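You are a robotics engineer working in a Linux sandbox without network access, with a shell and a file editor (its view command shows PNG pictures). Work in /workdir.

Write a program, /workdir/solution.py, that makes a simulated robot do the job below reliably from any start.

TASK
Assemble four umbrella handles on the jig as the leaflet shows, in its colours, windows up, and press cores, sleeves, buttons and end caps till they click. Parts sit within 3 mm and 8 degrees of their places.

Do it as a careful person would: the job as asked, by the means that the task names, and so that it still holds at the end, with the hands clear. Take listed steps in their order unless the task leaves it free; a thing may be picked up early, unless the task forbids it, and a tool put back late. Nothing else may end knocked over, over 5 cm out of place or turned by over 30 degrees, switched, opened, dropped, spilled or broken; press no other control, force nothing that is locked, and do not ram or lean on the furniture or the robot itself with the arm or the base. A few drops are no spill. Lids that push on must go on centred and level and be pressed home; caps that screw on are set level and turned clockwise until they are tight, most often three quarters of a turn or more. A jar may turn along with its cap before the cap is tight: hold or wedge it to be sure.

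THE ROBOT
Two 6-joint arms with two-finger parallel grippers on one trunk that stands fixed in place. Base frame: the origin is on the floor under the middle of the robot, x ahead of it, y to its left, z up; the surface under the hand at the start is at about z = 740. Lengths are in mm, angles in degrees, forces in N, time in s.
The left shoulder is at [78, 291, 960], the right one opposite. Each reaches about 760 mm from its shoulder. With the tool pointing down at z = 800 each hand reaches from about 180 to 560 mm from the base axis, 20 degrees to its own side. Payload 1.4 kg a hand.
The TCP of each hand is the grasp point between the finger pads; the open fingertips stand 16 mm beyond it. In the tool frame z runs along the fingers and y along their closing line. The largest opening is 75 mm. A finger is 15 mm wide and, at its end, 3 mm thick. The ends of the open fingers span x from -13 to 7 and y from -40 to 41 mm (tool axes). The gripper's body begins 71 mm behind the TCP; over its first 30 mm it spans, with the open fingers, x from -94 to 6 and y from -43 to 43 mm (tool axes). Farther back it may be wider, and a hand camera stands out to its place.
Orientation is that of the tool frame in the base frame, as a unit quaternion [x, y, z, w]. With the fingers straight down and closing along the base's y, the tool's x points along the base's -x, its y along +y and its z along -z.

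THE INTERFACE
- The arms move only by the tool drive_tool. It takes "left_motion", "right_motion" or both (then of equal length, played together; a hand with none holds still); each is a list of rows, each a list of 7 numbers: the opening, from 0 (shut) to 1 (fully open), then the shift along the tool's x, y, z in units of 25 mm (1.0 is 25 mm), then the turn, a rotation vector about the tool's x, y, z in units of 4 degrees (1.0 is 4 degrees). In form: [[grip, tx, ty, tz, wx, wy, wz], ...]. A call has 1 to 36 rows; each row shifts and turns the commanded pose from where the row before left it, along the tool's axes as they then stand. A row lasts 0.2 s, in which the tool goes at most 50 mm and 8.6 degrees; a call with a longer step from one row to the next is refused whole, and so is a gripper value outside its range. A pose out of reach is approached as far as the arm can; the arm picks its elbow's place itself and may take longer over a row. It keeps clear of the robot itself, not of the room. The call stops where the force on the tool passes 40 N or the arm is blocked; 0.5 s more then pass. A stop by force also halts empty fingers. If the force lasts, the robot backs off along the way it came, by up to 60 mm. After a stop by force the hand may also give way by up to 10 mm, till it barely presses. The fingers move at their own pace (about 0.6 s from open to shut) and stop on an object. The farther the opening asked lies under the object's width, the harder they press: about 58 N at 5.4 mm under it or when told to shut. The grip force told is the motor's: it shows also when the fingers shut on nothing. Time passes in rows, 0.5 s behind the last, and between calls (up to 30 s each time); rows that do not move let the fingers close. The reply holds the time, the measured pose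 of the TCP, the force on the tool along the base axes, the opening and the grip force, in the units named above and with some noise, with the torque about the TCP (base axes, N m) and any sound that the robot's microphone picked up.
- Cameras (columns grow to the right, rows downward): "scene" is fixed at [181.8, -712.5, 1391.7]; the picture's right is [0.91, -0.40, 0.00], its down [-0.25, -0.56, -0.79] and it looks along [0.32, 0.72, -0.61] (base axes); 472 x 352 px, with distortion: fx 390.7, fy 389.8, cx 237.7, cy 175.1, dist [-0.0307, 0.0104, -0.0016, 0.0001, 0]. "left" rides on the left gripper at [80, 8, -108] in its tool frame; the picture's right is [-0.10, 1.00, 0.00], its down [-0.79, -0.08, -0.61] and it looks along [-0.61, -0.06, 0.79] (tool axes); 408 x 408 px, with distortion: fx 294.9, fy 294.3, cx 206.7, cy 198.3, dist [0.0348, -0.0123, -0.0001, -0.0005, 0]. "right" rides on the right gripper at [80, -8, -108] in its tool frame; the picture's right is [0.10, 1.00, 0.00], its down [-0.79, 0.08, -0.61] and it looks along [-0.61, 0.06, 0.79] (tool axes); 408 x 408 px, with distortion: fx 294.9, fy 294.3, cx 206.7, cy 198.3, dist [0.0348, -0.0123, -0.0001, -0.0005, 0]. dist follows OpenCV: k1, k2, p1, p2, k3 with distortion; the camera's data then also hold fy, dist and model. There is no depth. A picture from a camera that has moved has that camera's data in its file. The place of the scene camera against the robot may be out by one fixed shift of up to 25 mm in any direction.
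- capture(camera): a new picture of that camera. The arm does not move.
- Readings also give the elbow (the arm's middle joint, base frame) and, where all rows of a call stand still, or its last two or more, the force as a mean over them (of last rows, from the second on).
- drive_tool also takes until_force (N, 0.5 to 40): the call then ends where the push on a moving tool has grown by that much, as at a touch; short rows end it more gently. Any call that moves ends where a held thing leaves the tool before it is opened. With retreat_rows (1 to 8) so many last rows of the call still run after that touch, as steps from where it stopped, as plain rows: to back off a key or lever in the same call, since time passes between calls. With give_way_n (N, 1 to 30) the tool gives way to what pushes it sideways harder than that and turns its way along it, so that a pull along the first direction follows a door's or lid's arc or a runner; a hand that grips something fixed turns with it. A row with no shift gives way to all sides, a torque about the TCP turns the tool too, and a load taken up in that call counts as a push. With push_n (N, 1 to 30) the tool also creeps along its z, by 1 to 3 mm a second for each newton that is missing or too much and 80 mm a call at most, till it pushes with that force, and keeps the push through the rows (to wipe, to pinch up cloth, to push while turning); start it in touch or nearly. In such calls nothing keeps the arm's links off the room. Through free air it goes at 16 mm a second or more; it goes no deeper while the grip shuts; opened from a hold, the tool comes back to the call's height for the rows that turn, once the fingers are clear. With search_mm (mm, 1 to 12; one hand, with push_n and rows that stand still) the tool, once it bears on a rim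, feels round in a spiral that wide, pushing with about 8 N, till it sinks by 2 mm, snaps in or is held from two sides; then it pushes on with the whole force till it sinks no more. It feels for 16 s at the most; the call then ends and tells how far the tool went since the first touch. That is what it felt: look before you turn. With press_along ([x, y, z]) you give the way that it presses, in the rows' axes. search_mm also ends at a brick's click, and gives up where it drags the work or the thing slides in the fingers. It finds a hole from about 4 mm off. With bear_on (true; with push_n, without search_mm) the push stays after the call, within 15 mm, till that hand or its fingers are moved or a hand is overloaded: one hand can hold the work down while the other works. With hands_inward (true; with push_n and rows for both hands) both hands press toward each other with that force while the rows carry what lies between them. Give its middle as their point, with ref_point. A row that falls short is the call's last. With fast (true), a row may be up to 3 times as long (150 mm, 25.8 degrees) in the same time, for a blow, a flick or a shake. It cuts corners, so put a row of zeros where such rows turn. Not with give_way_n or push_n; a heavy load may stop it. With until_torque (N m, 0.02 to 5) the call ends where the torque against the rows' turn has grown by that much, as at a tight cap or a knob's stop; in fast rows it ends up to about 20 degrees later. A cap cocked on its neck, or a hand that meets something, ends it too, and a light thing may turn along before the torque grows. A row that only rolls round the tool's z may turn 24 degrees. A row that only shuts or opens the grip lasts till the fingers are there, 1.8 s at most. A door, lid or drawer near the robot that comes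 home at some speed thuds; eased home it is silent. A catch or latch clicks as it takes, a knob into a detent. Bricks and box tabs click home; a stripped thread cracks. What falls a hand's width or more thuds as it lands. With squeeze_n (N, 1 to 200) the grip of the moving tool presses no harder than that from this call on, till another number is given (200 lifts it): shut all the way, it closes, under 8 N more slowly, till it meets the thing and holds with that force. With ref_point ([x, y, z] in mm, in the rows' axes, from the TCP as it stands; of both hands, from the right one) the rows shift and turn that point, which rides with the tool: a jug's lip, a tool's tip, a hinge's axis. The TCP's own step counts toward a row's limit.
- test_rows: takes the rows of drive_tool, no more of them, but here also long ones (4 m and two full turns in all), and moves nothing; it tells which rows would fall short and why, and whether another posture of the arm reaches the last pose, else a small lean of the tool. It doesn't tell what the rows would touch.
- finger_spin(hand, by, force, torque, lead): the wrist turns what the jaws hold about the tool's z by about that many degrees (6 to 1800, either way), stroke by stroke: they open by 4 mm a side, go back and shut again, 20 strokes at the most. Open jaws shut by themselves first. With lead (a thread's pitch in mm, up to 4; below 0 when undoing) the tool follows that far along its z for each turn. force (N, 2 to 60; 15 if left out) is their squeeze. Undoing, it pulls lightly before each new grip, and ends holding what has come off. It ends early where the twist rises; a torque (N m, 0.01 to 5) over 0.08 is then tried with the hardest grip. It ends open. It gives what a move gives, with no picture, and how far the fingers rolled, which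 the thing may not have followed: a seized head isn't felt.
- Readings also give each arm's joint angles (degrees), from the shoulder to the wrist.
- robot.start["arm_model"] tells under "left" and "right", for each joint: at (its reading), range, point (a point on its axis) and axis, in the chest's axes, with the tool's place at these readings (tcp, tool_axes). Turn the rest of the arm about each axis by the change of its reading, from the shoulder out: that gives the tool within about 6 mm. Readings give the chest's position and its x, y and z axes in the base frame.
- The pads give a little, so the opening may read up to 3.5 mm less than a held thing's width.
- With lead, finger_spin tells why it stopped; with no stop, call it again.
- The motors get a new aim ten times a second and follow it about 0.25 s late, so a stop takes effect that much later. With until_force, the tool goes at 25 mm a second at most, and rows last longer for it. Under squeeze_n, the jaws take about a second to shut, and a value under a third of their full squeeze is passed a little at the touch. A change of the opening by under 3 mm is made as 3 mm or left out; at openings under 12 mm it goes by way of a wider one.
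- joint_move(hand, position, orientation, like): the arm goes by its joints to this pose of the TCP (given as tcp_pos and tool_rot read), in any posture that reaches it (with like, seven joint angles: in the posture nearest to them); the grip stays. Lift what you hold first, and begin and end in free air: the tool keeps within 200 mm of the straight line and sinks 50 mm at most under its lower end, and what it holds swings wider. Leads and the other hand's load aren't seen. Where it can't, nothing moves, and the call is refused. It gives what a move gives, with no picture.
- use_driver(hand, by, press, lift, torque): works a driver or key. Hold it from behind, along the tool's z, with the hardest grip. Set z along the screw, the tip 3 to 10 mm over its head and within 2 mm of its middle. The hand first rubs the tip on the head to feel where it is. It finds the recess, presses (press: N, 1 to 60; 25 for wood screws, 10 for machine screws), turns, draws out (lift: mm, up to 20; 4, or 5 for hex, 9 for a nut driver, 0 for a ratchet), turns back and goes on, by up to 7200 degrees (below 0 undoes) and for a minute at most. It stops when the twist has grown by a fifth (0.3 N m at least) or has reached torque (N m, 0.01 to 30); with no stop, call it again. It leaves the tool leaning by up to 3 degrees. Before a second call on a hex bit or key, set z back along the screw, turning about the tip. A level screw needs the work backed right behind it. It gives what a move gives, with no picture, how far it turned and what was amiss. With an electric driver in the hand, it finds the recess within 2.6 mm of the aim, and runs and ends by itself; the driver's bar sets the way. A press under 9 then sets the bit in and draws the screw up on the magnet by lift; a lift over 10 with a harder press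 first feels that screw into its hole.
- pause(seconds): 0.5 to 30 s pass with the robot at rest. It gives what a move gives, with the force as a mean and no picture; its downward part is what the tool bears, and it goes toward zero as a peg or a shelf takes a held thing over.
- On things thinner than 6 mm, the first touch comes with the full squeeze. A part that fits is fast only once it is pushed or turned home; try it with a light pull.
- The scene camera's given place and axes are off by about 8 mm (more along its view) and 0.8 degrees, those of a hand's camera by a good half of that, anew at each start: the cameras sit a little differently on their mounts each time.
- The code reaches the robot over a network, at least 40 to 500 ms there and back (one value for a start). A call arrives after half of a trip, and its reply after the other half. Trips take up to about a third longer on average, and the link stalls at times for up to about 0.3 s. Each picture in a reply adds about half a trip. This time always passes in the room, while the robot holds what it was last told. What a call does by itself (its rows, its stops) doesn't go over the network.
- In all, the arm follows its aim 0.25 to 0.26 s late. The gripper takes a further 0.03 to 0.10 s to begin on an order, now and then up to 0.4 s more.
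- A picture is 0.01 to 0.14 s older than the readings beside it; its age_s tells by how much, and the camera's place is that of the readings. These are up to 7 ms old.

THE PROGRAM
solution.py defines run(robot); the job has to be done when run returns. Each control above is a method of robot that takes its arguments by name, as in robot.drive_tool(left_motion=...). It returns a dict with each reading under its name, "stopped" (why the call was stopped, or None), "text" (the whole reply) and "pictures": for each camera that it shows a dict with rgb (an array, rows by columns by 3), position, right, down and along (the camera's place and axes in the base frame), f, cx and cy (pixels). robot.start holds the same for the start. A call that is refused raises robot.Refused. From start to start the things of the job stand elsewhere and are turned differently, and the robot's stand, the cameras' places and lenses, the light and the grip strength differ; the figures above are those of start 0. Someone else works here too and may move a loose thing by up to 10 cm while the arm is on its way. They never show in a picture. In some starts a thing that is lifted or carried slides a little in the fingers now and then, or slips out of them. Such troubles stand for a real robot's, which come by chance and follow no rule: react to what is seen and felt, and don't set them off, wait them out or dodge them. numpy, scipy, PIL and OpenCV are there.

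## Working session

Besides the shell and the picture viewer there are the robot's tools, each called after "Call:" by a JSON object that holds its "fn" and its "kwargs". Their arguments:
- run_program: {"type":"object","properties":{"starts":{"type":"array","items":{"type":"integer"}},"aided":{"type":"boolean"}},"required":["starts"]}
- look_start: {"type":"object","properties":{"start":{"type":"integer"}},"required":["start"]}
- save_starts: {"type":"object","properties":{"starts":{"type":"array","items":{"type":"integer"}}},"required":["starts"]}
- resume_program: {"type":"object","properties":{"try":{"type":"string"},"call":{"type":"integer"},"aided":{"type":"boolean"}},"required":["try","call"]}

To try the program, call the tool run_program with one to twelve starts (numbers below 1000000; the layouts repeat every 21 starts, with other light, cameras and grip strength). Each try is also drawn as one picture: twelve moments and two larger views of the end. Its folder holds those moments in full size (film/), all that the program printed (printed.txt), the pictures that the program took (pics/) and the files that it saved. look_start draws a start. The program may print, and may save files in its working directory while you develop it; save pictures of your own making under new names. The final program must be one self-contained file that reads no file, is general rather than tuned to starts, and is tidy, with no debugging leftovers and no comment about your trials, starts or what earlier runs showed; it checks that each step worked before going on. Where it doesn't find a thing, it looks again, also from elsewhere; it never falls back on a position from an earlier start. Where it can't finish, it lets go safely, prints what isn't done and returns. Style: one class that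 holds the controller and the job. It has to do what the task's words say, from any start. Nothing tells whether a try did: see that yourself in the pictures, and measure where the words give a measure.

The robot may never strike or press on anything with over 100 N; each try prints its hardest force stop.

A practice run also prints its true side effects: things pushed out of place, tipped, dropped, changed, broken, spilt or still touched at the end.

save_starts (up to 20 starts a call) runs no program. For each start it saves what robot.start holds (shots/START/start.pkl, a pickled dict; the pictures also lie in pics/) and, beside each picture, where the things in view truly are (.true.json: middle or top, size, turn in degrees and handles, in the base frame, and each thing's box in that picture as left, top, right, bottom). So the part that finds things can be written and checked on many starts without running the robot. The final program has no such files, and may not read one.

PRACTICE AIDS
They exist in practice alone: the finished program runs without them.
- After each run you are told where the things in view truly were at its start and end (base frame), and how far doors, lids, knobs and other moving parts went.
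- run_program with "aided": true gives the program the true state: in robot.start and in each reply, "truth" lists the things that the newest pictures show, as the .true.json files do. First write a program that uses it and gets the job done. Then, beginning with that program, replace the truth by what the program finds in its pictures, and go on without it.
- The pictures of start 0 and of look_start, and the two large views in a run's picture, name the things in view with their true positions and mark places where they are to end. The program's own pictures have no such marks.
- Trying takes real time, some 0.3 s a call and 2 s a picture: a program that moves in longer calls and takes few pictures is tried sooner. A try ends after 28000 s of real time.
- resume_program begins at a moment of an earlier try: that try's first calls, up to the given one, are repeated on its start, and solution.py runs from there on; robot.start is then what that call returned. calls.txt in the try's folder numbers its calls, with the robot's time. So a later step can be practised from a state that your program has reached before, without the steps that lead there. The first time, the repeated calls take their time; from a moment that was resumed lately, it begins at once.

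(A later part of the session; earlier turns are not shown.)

```bash
cd /workdir && awk '/== sleeve 3  call 194/,/== button 3  call 419/' runs/024_start11/out.txt | cut -c1-150
```

```text
== sleeve 3  call 194 t 344 cpu 22 MB 294
  inspect[194+5] teal sleeve (371 197 776) yaw -2 tilt 2 s1.09 -> (371 194 771) yaw -2 tilt 2 s0.99 | true teal grip sleeve (364 196 770) yaw 179.0 ti
  pick[199] left cost 0.9 w 39.3 open 53.3 [-10.6   0.    4.3   0.  -30.    0. ] tool [ -3. -31.  -2.]
   locate[201] sleeve Q 0.72 [-2.24  3.6   1.16  2.26  1.1  -0.9 ]  | true teal grip sleeve (364 196 770) yaw 179.0 tilt 90
   locate[203] sleeve Q 0.68 [ 0.22 -0.09 -0.7   0.17 -0.52 -0.09]  | true teal grip sleeve (364 196 770) yaw 179.0 tilt 90
   locate[205] sleeve Q 0.60 [ 0.65  0.34 -0.83 -0.11 -0.56  0.08]  | true teal grip sleeve (364 196 770) yaw 179.0 tilt 90
   settle 0.99 in 2
   grip[210] gap 38.2 Q 0.60 [-0.88  0.14 -0.58  1.07  0.05  0.35] 
  mount[210]
   grip[212] gap 38.2 Q 0.65 [-0.76  0.08 -0.68  0.55 -0.1   0.37] 
   jig[212] True Q 0.69 [ 0.94 -6.05 -1.3  -0.23  0.18 -0.54]
   grip[215] gap 38.2 Q 0.69 [-0.76  0.1  -0.7   0.81  0.02  0.37] 
   jig[215] True Q 0.59 [ 0.55 -0.06  0.32  0.01 -0.05 -0.03]
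   grip[217] gap 38.2 Q 0.67 [-0.8   0.12 -0.68  0.92  0.08  0.38] 
   jig[217] True Q 0.57 [ 0.74  0.32 -0.13 -0.01 -0.1  -0.03]
   settle 0.72 in 4
   grip[222] gap 38.2 Q 0.68 [-0.81  0.12 -0.61  0.78 -0.09  0.35] 
   jig[222] True Q 0.64 [ 0.27 -0.21 -0.42 -0.08 -0.01 -0.03]
   settle 0.51 in 1
   slide 32.3 (0.0 0.6) r[ 0.1 -0.7  0. ] -> 28.9 (0.2 -2.7) r[ 0.4 -0.2 -0.2]
   nudge (2.2, 1.3) 29.6 (0.3 -3.3) r[ 0.3  0.1 -0.2]
   settle 0.94 in 2
   slide 31.3 (-0.2 1.6) r[-0.8  0.3 -0.1] -> 28.9 (0.5 -0.9) r[-0.6  0.7 -0.2]
   nudge (2.2, 1.3) 29.0 (0.1 -1.4) r[-0.6  0.8 -0.3]
   settle 1.33 in 4
   slide 33.6 (-0.7 2.7) r[ 0.8 -1.  -0. ] -> 28.7 (1.2 -0.9) r[ 1.1 -0.8 -0.1]
   nudge (2.2, 1.3) 25.2 (-0.7 1.3) r[ 0.5 -1.4  0. ]
  entered[237] [0. 1.]
   slide 25.2 (-0.7 1.3) r[ 0.5 -1.4  0. ] -> 24.1 (-0.7 -0.1) r[ 0.5  0.9 -0.4]
   nudge (2.5, 1.5) 24.6 (-0.6 -0.4) r[ 0.5  1.  -0.4]
   slide 24.6 (-0.6 -0.4) r[ 0.5  1.  -0.4] -> 29.9 (0.5 1.7) r[ 0.2  0.3 -0.1]
   slide 29.9 (0.5 1.7) r[ 0.2  0.3 -0.1] -> 22.3 (-0.6 0.2) r[ 0.2  0.8 -0.5]
   slide 22.3 (-0.6 0.2) r[ 0.2  0.8 -0.5] -> 22.3 (-1.0 -0.1) r[ 0.5  1.  -0.9]
   nudge (3.0, 3.0) 22.5 (-1.5 -0.4) r[ 0.3  1.2 -0.8]
   slide 22.5 (-1.5 -0.4) r[ 0.3  1.2 -0.8] -> 28.6 (-1.2 0.2) r[-0.2  0.5 -0.2]
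   slide 28.6 (-1.2 0.2) r[-0.2  0.5 -0.2] -> 24.1 (-0.5 0.2) r[ 0.6  1.  -0.6]
   nudge (3.5, 4.5) 19.0 (-1.0 1.1) r[-0.3  0.3  0. ]
   slide 19.0 (-1.0 1.1) r[-0.3  0.3  0. ] -> 13.6 (-0.5 1.0) r[ 0.1  0.2 -0.2]
   slide 13.6 (-0.5 1.0) r[ 0.1  0.2 -0.2] -> 8.6 (-0.6 0.9) r[ 0.1  0.2 -0.2]
   slide 8.6 (-0.6 0.9) r[ 0.1  0.2 -0.2] -> 4.9 (-0.3 0.3) r[ 0.2  0.3 -0.1]
   slide 4.9 (-0.3 0.3) r[ 0.2  0.3 -0.1] -> 5.1 (-0.3 0.1) r[ 0.4  1.  -0.3]
   nudge (3.5, 4.5) 5.2 (-0.7 -0.1) r[ 0.2  1.  -0.2]
   slide 5.2 (-0.7 -0.1) r[ 0.2  1.  -0.2] -> 5.4 (-1.3 -0.1) r[ 0.3  1.  -0.4]
   nudge (4.0, 6.0) 5.2 (-0.9 -0.4) r[ 0.2  1.  -0.1]
   slide 5.2 (-0.9 -0.4) r[ 0.2  1.  -0.1] -> 5.3 (-1.0 -0.1) r[ 0.3  0.9 -0.2]
   nudge (4.5, 7.5) 5.2 (-0.6 -0.7) r[0.  0.9 0.4]
   grip[257] gap 38.2 Q 0.64 [-0.89  0.14 -0.49  1.1  -0.37  0.31] 
   jig[257] True Q 0.66 [ 0.06 -1.85 -1.47 -0.13  0.04 -0.26]
   settle 3.91 in 4
   grip[262] gap 38.2 Q 0.67 [-0.71  0.08 -0.6   0.6  -0.48  0.29] 
   jig[262] True Q 0.56 [ 0.55  0.67  0.41 -0.01 -0.1   0.1 ]
   settle 0.96 in 4
   slide 32.4 (0.2 0.9) r[-1.5  0.5 -0.5] -> 29.5 (0.1 -3.7) r[-1.3  0.9 -0.7]
   nudge (2.2, 1.3) 29.9 (0.2 -3.7) r[-1.3  1.  -0.7]
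   settle 1.74 in 4
   slide 31.3 (-0.6 3.2) r[-0.5 -0.5 -0.1] -> 29.1 (1.2 -2.8) r[-0.2  0.4 -0.3]
   nudge (2.2, 1.3) 29.4 (1.1 -2.9) r[-0.4  0.6 -0.3]
   settle 0.64 in 0
   slide 33.1 (-0.5 3.8) r[-0.   0.  -0.2] -> 29.1 (1.6 -0.4) r[ 0.1  0.6 -0.3]
   nudge (2.2, 1.3) 29.4 (1.4 -0.6) r[ 0.   0.7 -0.3]
   grip[280] gap 38.2 Q 0.64 [-0.79  0.11 -0.55  0.98 -0.51  0.29] 
   jig[280] True Q 0.64 [-0.25 -1.34 -1.17 -0.11  0.08 -0.18]
   settle 1.31 in 4
   slide 32.1 (-1.5 3.6) r[-0.  -0.3 -0. ] -> 28.5 (0.9 -1.1) r[ 0.4  0.4 -0.2]
   nudge (2.2, 1.3) 29.1 (0.7 -1.1) r[ 0.3  0.6 -0.2]
   settle 0.72 in 3
   slide 32.8 (-1.2 4.3) r[ 0.2 -0.6  0.1] -> 28.7 (2.1 0.0) r[ 0.7 -0.   0. ]
   nudge (2.2, 1.3) 29.3 (2.1 -0.4) r[0.7 0.1 0. ]
   settle 2.20 in 4
   slide 32.6 (-1.2 3.4) r[ 0.5 -0.9  0.2] -> 28.9 (1.1 -1.8) r[ 1.  -0.4  0.4]
   nudge (2.2, 1.3) 29.2 (0.6 -1.8) r[ 0.9 -0.2  0.4]
   grip[301] gap 38.2 Q 0.61 [-0.83  0.12 -0.53  0.48 -0.47  0.22] 
   jig[301] True Q 0.67 [ 0.18 -1.21 -0.87 -0.22  0.01 -0.09]
   settle 0.86 in 3
   slide 32.9 (-2.3 4.0) r[-1.3  0.5 -0.4] -> 29.7 (0.7 -1.9) r[-0.7  1.1 -0.5]
   nudge (2.2, 1.3) 29.7 (0.1 -1.7) r[-0.7  1.3 -0.5]
   settle 0.75 in 3
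   slide 31.5 (-2.7 4.2) r[ 0.2 -0.9  0.1] -> 29.9 (-0.2 -2.3) r[ 0.9 -0.3 -0.1]
   nudge (2.2, 1.3) 29.2 (-0.5 -1.5) r[ 0.7 -0.3 -0. ]
   settle 1.74 in 4
   slide 33.4 (-2.1 3.6) r[ 1.3 -1.2  0.3] -> 29.2 (2.0 -3.0) r[ 1.9 -0.5  0.2]
   nudge (2.2, 1.3) 29.3 (1.6 -2.4) r[ 1.8 -0.3  0.2]
   grip[321] gap 38.2 Q 0.66 [-0.87  0.14 -0.46  1.07 -0.56  0.26] 
   jig[321] True Q 0.64 [-0.08 -0.89 -1.06 -0.13  0.06 -0.1 ]
   settle 0.81 in 4
   slide 31.7 (-3.1 4.0) r[ 1.  -0.7  0.3] -> 29.2 (-0.7 -1.1) r[ 1.4 -0.2  0.2]
   nudge (2.2, 1.3) 29.6 (-0.6 -1.0) r[ 1.4 -0.   0.1]
   settle 1.39 in 4
   slide 33.5 (-2.2 4.1) r[ 0.3 -0.5  0.2] -> 29.0 (2.3 -2.4) r[1.  0.2 0.2]
   nudge (2.2, 1.3) 29.7 (1.8 -2.1) r[0.9 0.3 0.1]
   settle 0.82 in 2
   slide 32.9 (-2.7 4.0) r[ 0.4 -0.3  0.1] -> 28.9 (0.9 -1.8) r[ 1.   0.4 -0.1]
   nudge (2.2, 1.3) 29.7 (0.5 -1.8) r[ 0.9  0.5 -0.2]
Trying again: the sleeve does not go in
   in enter < mount < fit_part < persist call 339
   settle 0.51 in 0
== sleeve 3  call 349 t 608 cpu 26 MB 294
  inspect[349+4] teal sleeve (388 32 760) yaw -15 tilt 1 s0.99 -> (390 35 759) yaw -14 tilt 3 s1.03 | true teal grip sleeve (390 28 761) yaw 77.0 tilt
  pick[353] right cost 0.1 w 39.3 open 53.3 [ -8.9   0.    6.1   0.  -12.    0. ] tool [ -5. -12. -14.]
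   locate[356] sleeve Q 0.73 [-0.66 -1.77  3.71 -1.12  0.69 -0.25]  | true teal grip sleeve (390 28 761) yaw 77.0 tilt 90
   locate[358] sleeve Q 0.72 [ 0.33 -0.41  0.8  -0.21  0.2  -0.04]  | true teal grip sleeve (390 28 761) yaw 77.0 tilt 90
   locate[360] sleeve Q 0.67 [-0.11  0.49  0.28 -0.27 -0.18 -0.17]  | true teal grip sleeve (390 28 761) yaw 77.0 tilt 90
   settle 0.59 in 5
   grip[368] gap 38.2 Q 0.68 [-0.02 -0.11 -0.85 -0.08 -0.34 -0.29] 
  mount[368]
   grip[370] gap 38.2 Q 0.70 [-0.14 -0.11 -0.59 -0.04 -0.56 -0.44] 
   jig[370] True Q 0.66 [ 1.43 -2.09  0.53 -0.08 -0.09 -0.2 ]
   grip[373] gap 38.2 Q 0.70 [-0.09 -0.12 -0.64 -0.19 -0.53 -0.38] 
   jig[373] True Q 0.62 [ 0.44 -1.02  0.33 -0.06  0.02 -0.06]
   grip[375] gap 38.2 Q 0.70 [-0.15 -0.12 -0.6  -0.13 -0.48 -0.37] 
   jig[375] True Q 0.55 [-0.15 -0.03 -0.1  -0.03  0.02  0.02]
   settle 1.52 in 4
   grip[380] gap 38.2 Q 0.70 [-0.15 -0.11 -0.58 -0.21 -0.52 -0.38] 
   jig[380] True Q 0.67 [-0.   -0.24 -0.04 -0.04  0.    0.  ]
   settle 0.84 in 3
   slide 33.5 (-0.1 0.9) r[-0.2  0.3 -0. ] -> 29.9 (-1.6 -3.2) r[-0.3  1.1  0.2]
   nudge (2.2, 1.3) 30.1 (-1.9 -3.2) r[-0.4  1.3  0.3]
   settle 1.14 in 4
   slide 31.3 (0.3 1.7) r[-0.3 -0.2 -0. ] -> 28.5 (-0.2 -0.6) r[-0.5  0.1  0.1]
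   nudge (2.2, 1.3) 28.8 (-0.6 -0.7) r[-0.4  0.4  0.1]
   settle 0.58 in 2
   slide 31.9 (0.5 3.1) r[-0.3 -0.2  0. ] -> 26.7 (-0.9 1.0) r[-0.4 -0.1 -0. ]
  entered[396] [0. 1.]
   slide 26.7 (-0.9 1.0) r[-0.4 -0.1 -0. ] -> 23.3 (-0.8 0.3) r[-0.1  0.8  0.5]
   slide 23.3 (-0.8 0.3) r[-0.1  0.8  0.5] -> 23.6 (-1.2 0.2) r[-0.6  1.5  0.5]
   nudge (2.5, 1.5) 23.2 (-1.4 0.4) r[-0.6  1.6  0.3]
   slide 23.2 (-1.4 0.4) r[-0.6  1.6  0.3] -> 28.0 (-0.2 1.3) r[-0.3  0.4  0.2]
   slide 28.0 (-0.2 1.3) r[-0.3  0.4  0.2] -> 23.4 (-1.5 0.6) r[-0.4  1.6  0.6]
   nudge (3.0, 3.0) 23.3 (-1.5 -0.2) r[-0.5  1.7  0.7]
   slide 23.3 (-1.5 -0.2) r[-0.5  1.7  0.7] -> 27.9 (-0.5 1.3) r[-0.3  0.6  0.2]
   slide 27.9 (-0.5 1.3) r[-0.3  0.6  0.2] -> 16.0 (-1.1 1.6) r[-0.4  0.3  0. ]
   slide 16.0 (-1.1 1.6) r[-0.4  0.3  0. ] -> 8.9 (-0.8 1.6) r[-0.1  0.6 -0. ]
   slide 8.9 (-0.8 1.6) r[-0.1  0.6 -0. ] -> 1.0 (-0.4 1.0) r[0.  0.2 0.1]
   [415] REPLY heard: snap
  press[416] True at [20. -0. -0.] of 22.8 [ 1.68 -0.59 -0.06]
  MOUNTED sleeve 3 clicks 2
== button 3  call 419 t 717 cpu 28 MB 294
```

```bash
cd /workdir && cat src/d_job.py
```

```text
# ---------------------------------------------------------------------------------- the robot

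HANDS = ('left', 'right')
STIFFNESS = np.array([80., 80, 80, 10, 10, 10])                     # N m per radian
FRICTION = np.array([.38, .62, .2, .65, .67, .56])                  # degrees by which a joint trails its command
LEVER_FRICTION = np.array([0, .0011, .0009, .0022, 0, 0])           # more for each mm that the tool stands out from it
BEND_FRICTION = np.array([0, .008, .0045, 0, 0, 0])                 # and for each degree that it is bent
IMBALANCE = {'left': (-.03, -.1, -.22, 0, .01, .08), 'right': (0, -.4, .02, -.02, .1, .11)}   # its lag when at ease
EASE = np.array([.13, .22, .18, .29, .29, .27])                     # so much less lag is left after a small step
KICK = np.array([.1, .4, .3, .5, .5, .5])                           # the brief extra lead that frees a joint
FLEX = np.array([.3, .1, .07, .08, .15, .13])                       # the share of a lag that the motors don't read
FLEX_RANGE = np.array([[-.46, -1.54, -1.32, -.94, -.66, -.6], [.46, 1.43, .72, .72, .77, .66]])   # the lags that it holds for
SLACK = np.array([.14, .07, .1, .15, .15, .15])                     # what no calibration foretells, in degrees
SLACK_TRAVEL = np.array([.8, 8, 8, 8, 4, 4])                        # the travel that renews it
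SCATTER = np.array([.08, .16, .2, .15, .1, .1])                    # by how much a small step misses
MOST_LAG = 27.5                                                     # beyond this the arm counts as blocked
MOST_FORCE = 35.
FEELING = .1                                                        # the pace of a move that may end in a touch
SAFE_HEIGHT = 826.
TRUNK_EDGE = np.array([161., 834])                                  # x and z of the upper front edge of the robot's stand
OFFSET, PLAY, BASE, TOOL = (slice(6 * i, 6 * i + 6) for i in range(4))
JIG = slice(48, 54)
JIG_GUESS = shift(500, 70, PEG_HEIGHT)
PLATE = plain([block(-74, 0, -160, 160, -42, -33.8)])
SWEEP = ((230, -28, 930, -12, 0), (230, 15, 930, -12, 0), (230, 45, 930, -12, 0), (370, 33, 940, 0, 0), (470, 26, 950, 18, 0),
         (470, 4, 950, 18, 0), (370, 8, 940, 0, 0), (370, -22, 940, 0, 0), (470, -18, 950, 18, 0), (435, -20, 885, 0, 90),
         (330, 0, 930, 0, 0))
ASIDES = np.array(list(product(np.arange(-4, 4.1, .25), repeat=2)))
OUTLOOKS = [turn('z', yaw) @ turn('y', -pitch) @ DOWN @ turn('z', roll)
            for yaw in range(-90, 91, 15) for pitch in range(-25, 46, 10) for roll in range(-90, 91, 45)]
CELLS = np.stack(np.meshgrid(np.arange(170, 725, 3.), np.arange(-560, 740, 3.), [TABLE + 5], indexing='ij'), -1)[:, :, 0]


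def base_of(hand):
    return shift(60, 300 if hand == 'left' else -300, 920)


def around(hand, radius, bearing, height, pitch=0., roll=0.):
    """A tool pose by its distance from the arm's base, its bearing toward the arm's own side and its lean outward."""
    pose = shift(60, -300, height) @ turn('z', -bearing) @ shift(radius) @ turn('y', -pitch) @ DOWN @ turn('z', -roll)
    return pose * MIRROR[hand]


def flex(lag):
    return (FLEX - .04) * np.clip(lag, *FLEX_RANGE) + .04 * lag


def sag(joints):
    return np.multiply.outer(.75 * np.sin(np.radians(joints[..., 1:4].sum(-1))), np.eye(6)[3])


class Assembler:
    """The controller of both arms, and the job."""

    def __init__(self, robot):
        self.robot, self.clicks, self.sweeps, self.chance = robot, 0, 0, np.random.default_rng(0)
        self.blanks, self.failures, self.wall = [], [], 605.
        self.errors, self.doubt = np.zeros(54), np.zeros((54, 54))
        self.doubt[JIG, JIG] = spread([50, 80, .5], [.05, .05, 8])
        self.work, self.kinds, self.things, self.fixtures, self.arms = jig_shape(), part_kinds(), [], [], {}
        for index, hand in enumerate(HANDS):
            self.arms[hand] = Record(span=slice(24 * index, 24 * index + 24), opening=75., drag=np.zeros((2, 6)),
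                                     table=np.float32([5.14, .08, .21]), held=None, grip=None, adrift=True,
                                     joints=np.delete(robot.start[hand + '_joint angles'], 2))
            self.doubt[self.arms[hand].span, self.arms[hand].span] = self.first_doubt(hand)
        self.read(robot.start)
        for hand, arm in self.arms.items():
            arm.command = arm.joints.copy()
            arm.mount = inv(forward(hand, arm.joints)[0]) @ self.camera_reading(robot.start['pictures'][hand])
            arm.camera = arm.mount

    # ------------------------------------------------------------------------------ where the hands truly are

    @staticmethod
    def first_doubt(hand):
        """The covariance of an arm's errors: they turn the tool much more than they shift it."""
        doubt = np.diag(np.r_[.5, .6, .7, 2.5, 2, 3, SLACK, 4, 4, 3, .25, .25, .01, .7, .5, 1.2, .25, .3, .2] ** 2)
        pose, jacobian = forward(hand, np.array([20., 35, 80, 60, 90, 20]))
        mix = np.eye(24)
        mix[12:15, 3] = -pose[:3, :3] @ jacobian[:3, 3]
        return mix @ doubt @ mix.T

    def tool(self, hand, sensitivity=False):
        """The tool's true pose, as far as it is known; also its twist for each of the arm's errors, if asked."""
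        arm = self.arms[hand]
        errors = self.errors[arm.span]
        links = arm.joints + errors[OFFSET] + errors[PLAY] + sag(arm.joints) - flex(arm.command - arm.joints)
        pose, jacobian = forward(hand, links)
        pose = base_of(hand) @ twist(errors[BASE]) @ inv(base_of(hand)) @ pose @ twist(errors[TOOL])
        if sensitivity:
            return pose, np.c_[jacobian, jacobian, adjoint(inv(pose) @ base_of(hand)), np.eye(6)]
        return pose

    def angles(self, hand, poses):
        """The angles that the motors would read, but for their flex, at true tool poses; and the room to the limits."""
        errors = self.errors[self.arms[hand].span]
        base = base_of(hand) @ twist(errors[BASE]) @ inv(base_of(hand))
        links, room = inverse(hand, inv(base) @ poses @ inv(twist(errors[TOOL])))
        return links - errors[OFFSET] - errors[PLAY] - sag(links), room

    @property
    def jig(self):
        return JIG_GUESS @ twist(self.errors[JIG])

    def note_joints(self, hand, joints):
        arm = self.arms[hand]
        keep = np.ones(len(self.errors))
        keep[arm.span][PLAY] = np.exp(-np.maximum(np.abs(joints - arm.joints) - .08, 0) / SLACK_TRAVEL)
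        fresh = np.zeros(len(self.errors))
        fresh[arm.span][PLAY] = SLACK ** 2
        self.errors *= keep
        self.doubt = self.doubt * np.outer(keep, keep) + np.diag(fresh * (1 - keep ** 2))
        arm.joints = joints

    def listen(self, reply):
        self.clicks += 'snap' in str(reply.get('heard'))
        return reply

    def read(self, reply):
        self.reply = self.listen(reply)
        for hand, arm in self.arms.items():
            joints = np.delete(reply[hand + '_joint angles'], 2)
            pose, jacobian = forward(hand, joints)
            miss = apply(inv(pose), reply[hand + '_tcp_pos'])
            joints += jacobian[:3].T @ np.linalg.solve(jacobian[:3] @ jacobian[:3].T + 2 * np.eye(3), miss)
            self.note_joints(hand, joints)
            arm.gap = reply[hand + '_finger_gap']
        return reply

    # ------------------------------------------------------------------------------ looking

    @staticmethod
    def camera_reading(picture):
        axes = np.c_[picture['right'], picture['down'], picture['along']]
        return frame(Rotation.from_matrix(axes).as_matrix(), picture['position'])

    def look(self, hand):
        """A new picture from a hand's camera, with what is needed to place it later."""
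        arm = self.arms[hand]
        picture = self.listen(self.robot.capture(camera=hand))['pictures'][hand]
        self.note_joints(hand, inverse(hand, self.camera_reading(picture) @ inv(arm.mount))[0])
        view = prepare(picture, arm.table)
        view.hand, view.joints, view.command, view.gap = hand, arm.joints, arm.command, arm.gap
        self.place_view(view)
        return view

    def place_view(self, view):
        arm = self.arms[view.hand]
        now = arm.joints, arm.command
        arm.joints, arm.command = view.joints, view.command
        tool, view.sensitivity = self.tool(view.hand, True)
        arm.joints, arm.command = now
        view.pose = tool @ arm.camera
        fingers = combine([(inv(arm.camera), finger_shape(view.gap))])
        view.blockers, view.free = fingers.planes, ~cover(view, fingers.solids, 3)

    def calibrate_camera(self, hand, views):
        """Finds where the camera sits on its hand from the fingers in its pictures."""
        arm, fingers = self.arms[hand], finger_shape(views[0].gap)
        nominal = inv(arm.mount)
        doubt = adjoint(arm.mount) @ spread([3, 3, 5.5], .35) @ adjoint(arm.mount).T
        views = [sharpen(prepare(view.lens, arm.table)) for view in views]
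        pose = max((fit(view, fingers, nominal, doubt * 3, reach=24, start=shift(z=depth) @ nominal)
                    for view in views[:3] for depth in (-9, -3, 3, 9)), key=lambda result: result.support).pose
        for _ in range(2):
            results = [fit(view, fingers, pose, spread(3, 1), widths=(1.4, 1)) for view in views]
            information = sum(result.information for result in results) * 4 / len(views)
            pull = sum(result.information @ untwist(inv(pose) @ result.pose) for result in results) * 4 / len(views)
            pose = pose @ twist(np.linalg.solve(information + inv(doubt), pull + inv(doubt) @ untwist(inv(pose) @ nominal)))
        arm.camera = inv(pose)

    def balance_colours(self, hand, views):
        """Takes the commonest pale yellow on the table's plane for the table's tone in this camera."""
        grid, tones = np.array(list(product(range(230, 640, 12), range(-450, 560, 12), [TABLE]))), []
        for view in views:
            points = apply(inv(view.pose), grid)
            pixels = project(view.lens, points)
            seen = (points[:, 2] > 50) & (pixels > 0).all(1) & (pixels < view.rgb.shape[0]).all(1)
            tones.append(sample(view.tone, pixels[None])[0][seen])
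        tones = np.vstack(tones)
        tones = tones[(tones[:, 0] > -.4) & (norm(tones[:, 1:], axis=1) < .15)]
        middle = np.median(tones, axis=0)
        for _ in range(4):
            middle = np.median(tones[norm(tones[:, 1:] - middle[1:], axis=1) < .05], axis=0)
        self.arms[hand].table += middle
        for view in views:
            vars(view).update(vars(prepare(view.lens, self.arms[hand].table)))
            self.place_view(view)

    def find_jig(self, view):
        """Looks for the jig by the coloured labels on its wall; tells whether it was found."""
        self.note_joints(view.hand, view.joints)
        self.place_view(view)
        pose, slopes = self.expect_jig(view)
        doubt = slopes @ self.doubt @ slopes.T + spread(.5, .2)
        marks = []
        for y, colour, area in zip(PEGS, ('red', 'blue', 'pink', 'teal'), (60, 200, 200, 200)):
            for blob in blobs(view, patches(view, colour), PEG_HEIGHT + 14, .3 * area, 2 * area):
                if np.abs(blob.place - apply(self.jig, (0, y, 0))).max() < 170:
                    marks.append(((9.2, y, 14), blob.pixel, blob.place))
        pairs = [(a, b) for a, b in product(marks, marks)
                 if a[0][1] > b[0][1] and norm((a[2] - b[2]) / (a[0][1] - b[0][1]) - (0, 1, 0)) < .4]
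        best, sharp = None, sharpen(view)
        for group in sorted(pairs, key=lambda pair: pair[1][0][1] - pair[0][0][1])[:8] + [(mark,) for mark in marks[:6]]:
            points, pixels = (np.array([mark[i] for mark in group]) for i in (0, 1))
            for roll in (0, -4, 4):
                start = pin(view, pose @ turn('x', roll), doubt, points, pixels)
                result = fit(sharp, self.work, pose, 2 * doubt, reach=5, widths=(5, 4, 3, 2, 1.4, 1, 1), start=start)
                if result.support > 80 and (best is None or result.quality > best.quality):
                    best = result
            if best and best.quality > .72:
                break
        self.last = best
        if best is None or best.quality < .58:
            return False
        self.learn(view, best)
        return True

    def expect_jig(self, view):
        """Where the jig should be in a view, and how that depends on the errors."""
        pose = inv(view.pose) @ self.jig
        slopes = np.zeros((6, len(self.errors)))
        slopes[:, self.arms[view.hand].span] = -adjoint(inv(self.arms[view.hand].camera @ pose)) @ view.sensitivity
        slopes[:, JIG] = np.eye(6)
        return pose, slopes

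    def learn(self, view, result):
        """Corrects the arm's errors and the jig's place by a fit of the jig."""
        pose, slopes = self.expect_jig(view)
        noise = inv(result.information + 1e-4 * np.eye(6)) + spread(.1, .03)
        gain = self.doubt @ slopes.T @ inv(slopes @ self.doubt @ slopes.T + noise)
        self.errors = self.errors + gain @ untwist(inv(pose) @ result.pose)
        self.doubt = self.doubt - gain @ slopes @ self.doubt
        self.doubt = (self.doubt + self.doubt.T) / 2
        self.place_view(view)

    def sight_jig(self, view, blockers=None):
        """Measures the jig in a view and learns from it; tells whether that worked."""
        pose, slopes = self.expect_jig(view)
        doubt = slopes @ self.doubt @ slopes.T * 3 + spread(.3, .1)
        edges = visible(view, pose, self.work, blockers)[0]
        if len(edges) < 60:
            return False
        jacobian = outline(view, pose, edges)[2]
        reach = min(40., 1.5 * np.sqrt(np.percentile(np.einsum('ij,jk,ik->i', jacobian, doubt, jacobian), 80)))
        result = fit(sharpen(view), self.work, pose, doubt, blockers, reach, (5, 4, 3, 2, 1.4, 1) if reach > 12 else (2.5, 2, 1.4, 1))
        self.last = result
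        if result.quality < (.55 if reach > 12 else .4):
            return False
        self.learn(view, result)
        return True

    # ------------------------------------------------------------------------------ motors

    def rows(self, hand, commands):
        """The rows of drive_tool that take an arm's command through (joint angles, pace) pairs."""
        arm, rows = self.arms[hand], []
        pose = forward(hand, arm.command)[0]
        for goal, pace in commands:
            for count in range(1, 200):
                poses = [pose] + [forward(hand, q)[0] for q in np.linspace(arm.command, goal, count + 1)[1:]]
                steps = np.array([untwist(inv(a) @ b) for a, b in zip(poses, poses[1:])]) / [25, 25, 25, 4, 4, 4]
                if norm(steps.reshape(-1, 3), axis=1).max() < 1.95 * pace:
                    break
            rows += [[arm.opening / 75, *step] for step in steps.tolist()]
            pose, arm.command = poses[-1], np.array(goal)
        return rows

    def drive(self, commands, rest=0, **options):
        """Plays joint commands, given for each hand that moves; tells why it stopped, if it did."""
        rows = {hand: self.rows(hand, goals) for hand, goals in commands.items()}
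        count = max(map(len, rows.values())) + rest
        for hand in rows:
            rows[hand] += [[self.arms[hand].opening / 75] + [0.] * 6] * (count - len(rows[hand]))
        for first in range(0, count, 36):
            motions = {hand + '_motion': rows[hand][first:first + 36] for hand in rows}
            reply = self.read(self.robot.drive_tool(**motions, **options))
            if reply['stopped'] or 'out of reach' in reply['text']:
                for hand in rows:
                    self.arms[hand].command, self.arms[hand].adrift = self.arms[hand].joints.copy(), True
                return reply['stopped'] or 'out of reach'
        return None

    def take_command(self, hand, joints):
        """Goes to joint angles in free air, which also makes them the known command."""
        arm, pose = self.arms[hand], forward(hand, joints)[0]
        quaternion = Rotation.from_matrix(pose[:3, :3]).as_quat()
        reply = self.read(self.robot.joint_move(hand=hand, position=pose[:3, 3].tolist(), orientation=quaternion.tolist()))
        arm.adrift = bool(reply['stopped'])
        arm.command = arm.joints.copy() if arm.adrift else np.array(joints)
```

```bash
cd /workdir && cat tmp/a5.py | head -40; for k in cap core sleeve; do python tmp/a5.py 024 $k 0 11 21 32 14 3 13 5 9 4 | cut -c1-260; done
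```

```text
import re,sys
run=sys.argv[1]; kind=sys.argv[2]
for s in sys.argv[3:]:
    txt=open(f'runs/{run}_start{s}/out.txt').read()
    for blk in re.split(r'(?m)^== ',txt):
        if blk.startswith(kind) and 'pick[' in blk:
            head=blk.split('\n')[0].split(' t ')[0].replace('  call','')[len(kind):]
            ins=re.search(r'inspect.*-> (\(.*?\)) yaw (\S+) tilt (\d+) s(\S+)(?: \| true.*tilt (\S+))?',blk.split('pick[')[0].split('STOCK')[-1].strip().split('  inspect')[-1].join(['inspect','']))
            pk=re.search(r'pick\[\d+\] (\w)\w+ cost (\S+) w (\S+)',blk); gap=re.search(r'grip\[\d+\] gap (\S+)',blk); t=re.search(r'touch (\S+)',blk)
            taps=len(re.findall(r'slide [3-7]\.\d .*-> ',blk)) if kind=='button' else blk.count('slide'); pr=re.findall(r'press\[\d+\] (\w)\w+ at \[ ?(\d+)',blk); end=re.search(r'Trying again: the \w+ (.*)|(STAGED|MOUNTED)',blk)
            print(s,head,'t%s/%s'%(ins[3],ins[5]) if ins else '',pk[1],pk[2],'w',pk[3],'gap',gap and gap[1],'touch',t and t[1],'taps',taps,''.join(a+b+' ' for a,b in pr),end and (end[1] or end[2])[-14:])
0  0 601 t0/None l 0.0 w 40.0 gap 38.8 touch None taps 12  does not go in
0  0 707 t1/None l 0.0 w 40.0 gap 38.8 touch None taps 12  does not go in
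0  0 823 t0/None l 0.0 w 40.0 gap 38.8 touch None taps 0  STAGED
0  0 849 t1/None l 0.0 w 40.0 gap 38.8 touch None taps 4  None
11  3 620 t1/None l 0.0 w 40.0 gap 38.9 touch None taps 7 T20  MOUNTED
21  0 526 t0/None l 0.0 w 40.0 gap 38.9 touch None taps 12 T22  MOUNTED
32  3 473 t1/None l 0.0 w 40.0 gap 38.8 touch None taps 3 T22  MOUNTED
14  0 486 t0/None l 0.0 w 40.0 gap 38.7 touch None taps 6 T20  MOUNTED
3  1 345 t1/None l 0.0 w 40.0 gap 39.1 touch None taps 1 T24  MOUNTED
13  1 433 t3/None l 1.4 w 40.0 gap 38.7 touch None taps 1 T18  MOUNTED
5  1 266 t2/None l 0.0 w 40.0 gap 38.8 touch None taps 1 T18  MOUNTED
9  1 451 t1/None l 0.0 w 40.0 gap 38.9 touch None taps 1 T18  MOUNTED
4  0 531 t2/None l 1.8 w 40.0 gap 38.9 touch None taps 1 T14  MOUNTED
0  0 148 t2/90 l 0.0 w 33.2 gap 33.2 touch None taps 6 T22  MOUNTED
11  3 106 t1/90 r 0.3 w 33.2 gap 33.1 touch None taps 2 T20  MOUNTED
21  0 141 t0/90 l 0.1 w 33.2 gap 33.3 touch None taps 6 T23  MOUNTED
32  3 101 t1/90 r 1.2 w 33.2 gap 33.1 touch None taps 2 T22  MOUNTED
14  0 101 t3/90 l 3.2 w 33.2 gap 33.0 touch None taps 2 T21  MOUNTED
3  1 124 t1/90 l 1.2 w 33.2 gap 33.3 touch None taps 2 T22  MOUNTED
13  1 143 t3/90 l 1.8 w 33.2 gap 33.3 touch None taps 12  does not go in
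13  1 240 t1/90 l 0.1 w 33.2 gap 33.3 touch None taps 2 T29  MOUNTED
5  1 75 t1/90 r 3.1 w 33.2 gap 33.2 touch None taps 3 T18  MOUNTED
9  1 78 t2/90 l 2.4 w 33.2 gap 33.4 touch None taps 2 T21  MOUNTED
4  0 100 t2/90 l 1.1 w 33.2 gap 33.1 touch None taps 1 T22  MOUNTED
0  0 266 t1/90 l 0.0 w 39.3 gap 38.1 touch None taps 14 F22 T21  MOUNTED
11  3 194 t2/90 l 0.9 w 39.3 gap 38.2 touch None taps 27  does not go in
11  3 349 t3/90 r 0.1 w 39.3 gap 38.2 touch None taps 11 T20  MOUNTED
21  0 246 t4/90 l 0.0 w 39.3 gap 38.2 touch None taps 7 T20  MOUNTED
32  3 179 t1/90 r 0.7 w 39.3 gap 39.1 touch None taps 8 T24  MOUNTED
14  0 183 t2/90 l 0.3 w 39.3 gap 38.2 touch None taps 6 T21  MOUNTED
3  1 240 t0/90 l 0.4 w 39.3 gap 38.1 touch None taps 6 T18  MOUNTED
13  1 323 t2/90 l 0.7 w 39.3 gap 38.1 touch None taps 9 T18  MOUNTED
5  1 160 t2/90 l 0.0 w 39.3 gap 38.4 touch None taps 4 T23  MOUNTED
9  1 168 t4/90 l 0.4 w 39.3 gap 38.2 touch None taps 5 T22  MOUNTED
4  0 189 t2/90 l 0.0 w 39.3 gap 38.2 touch None taps 6 T22  MOUNTED
```

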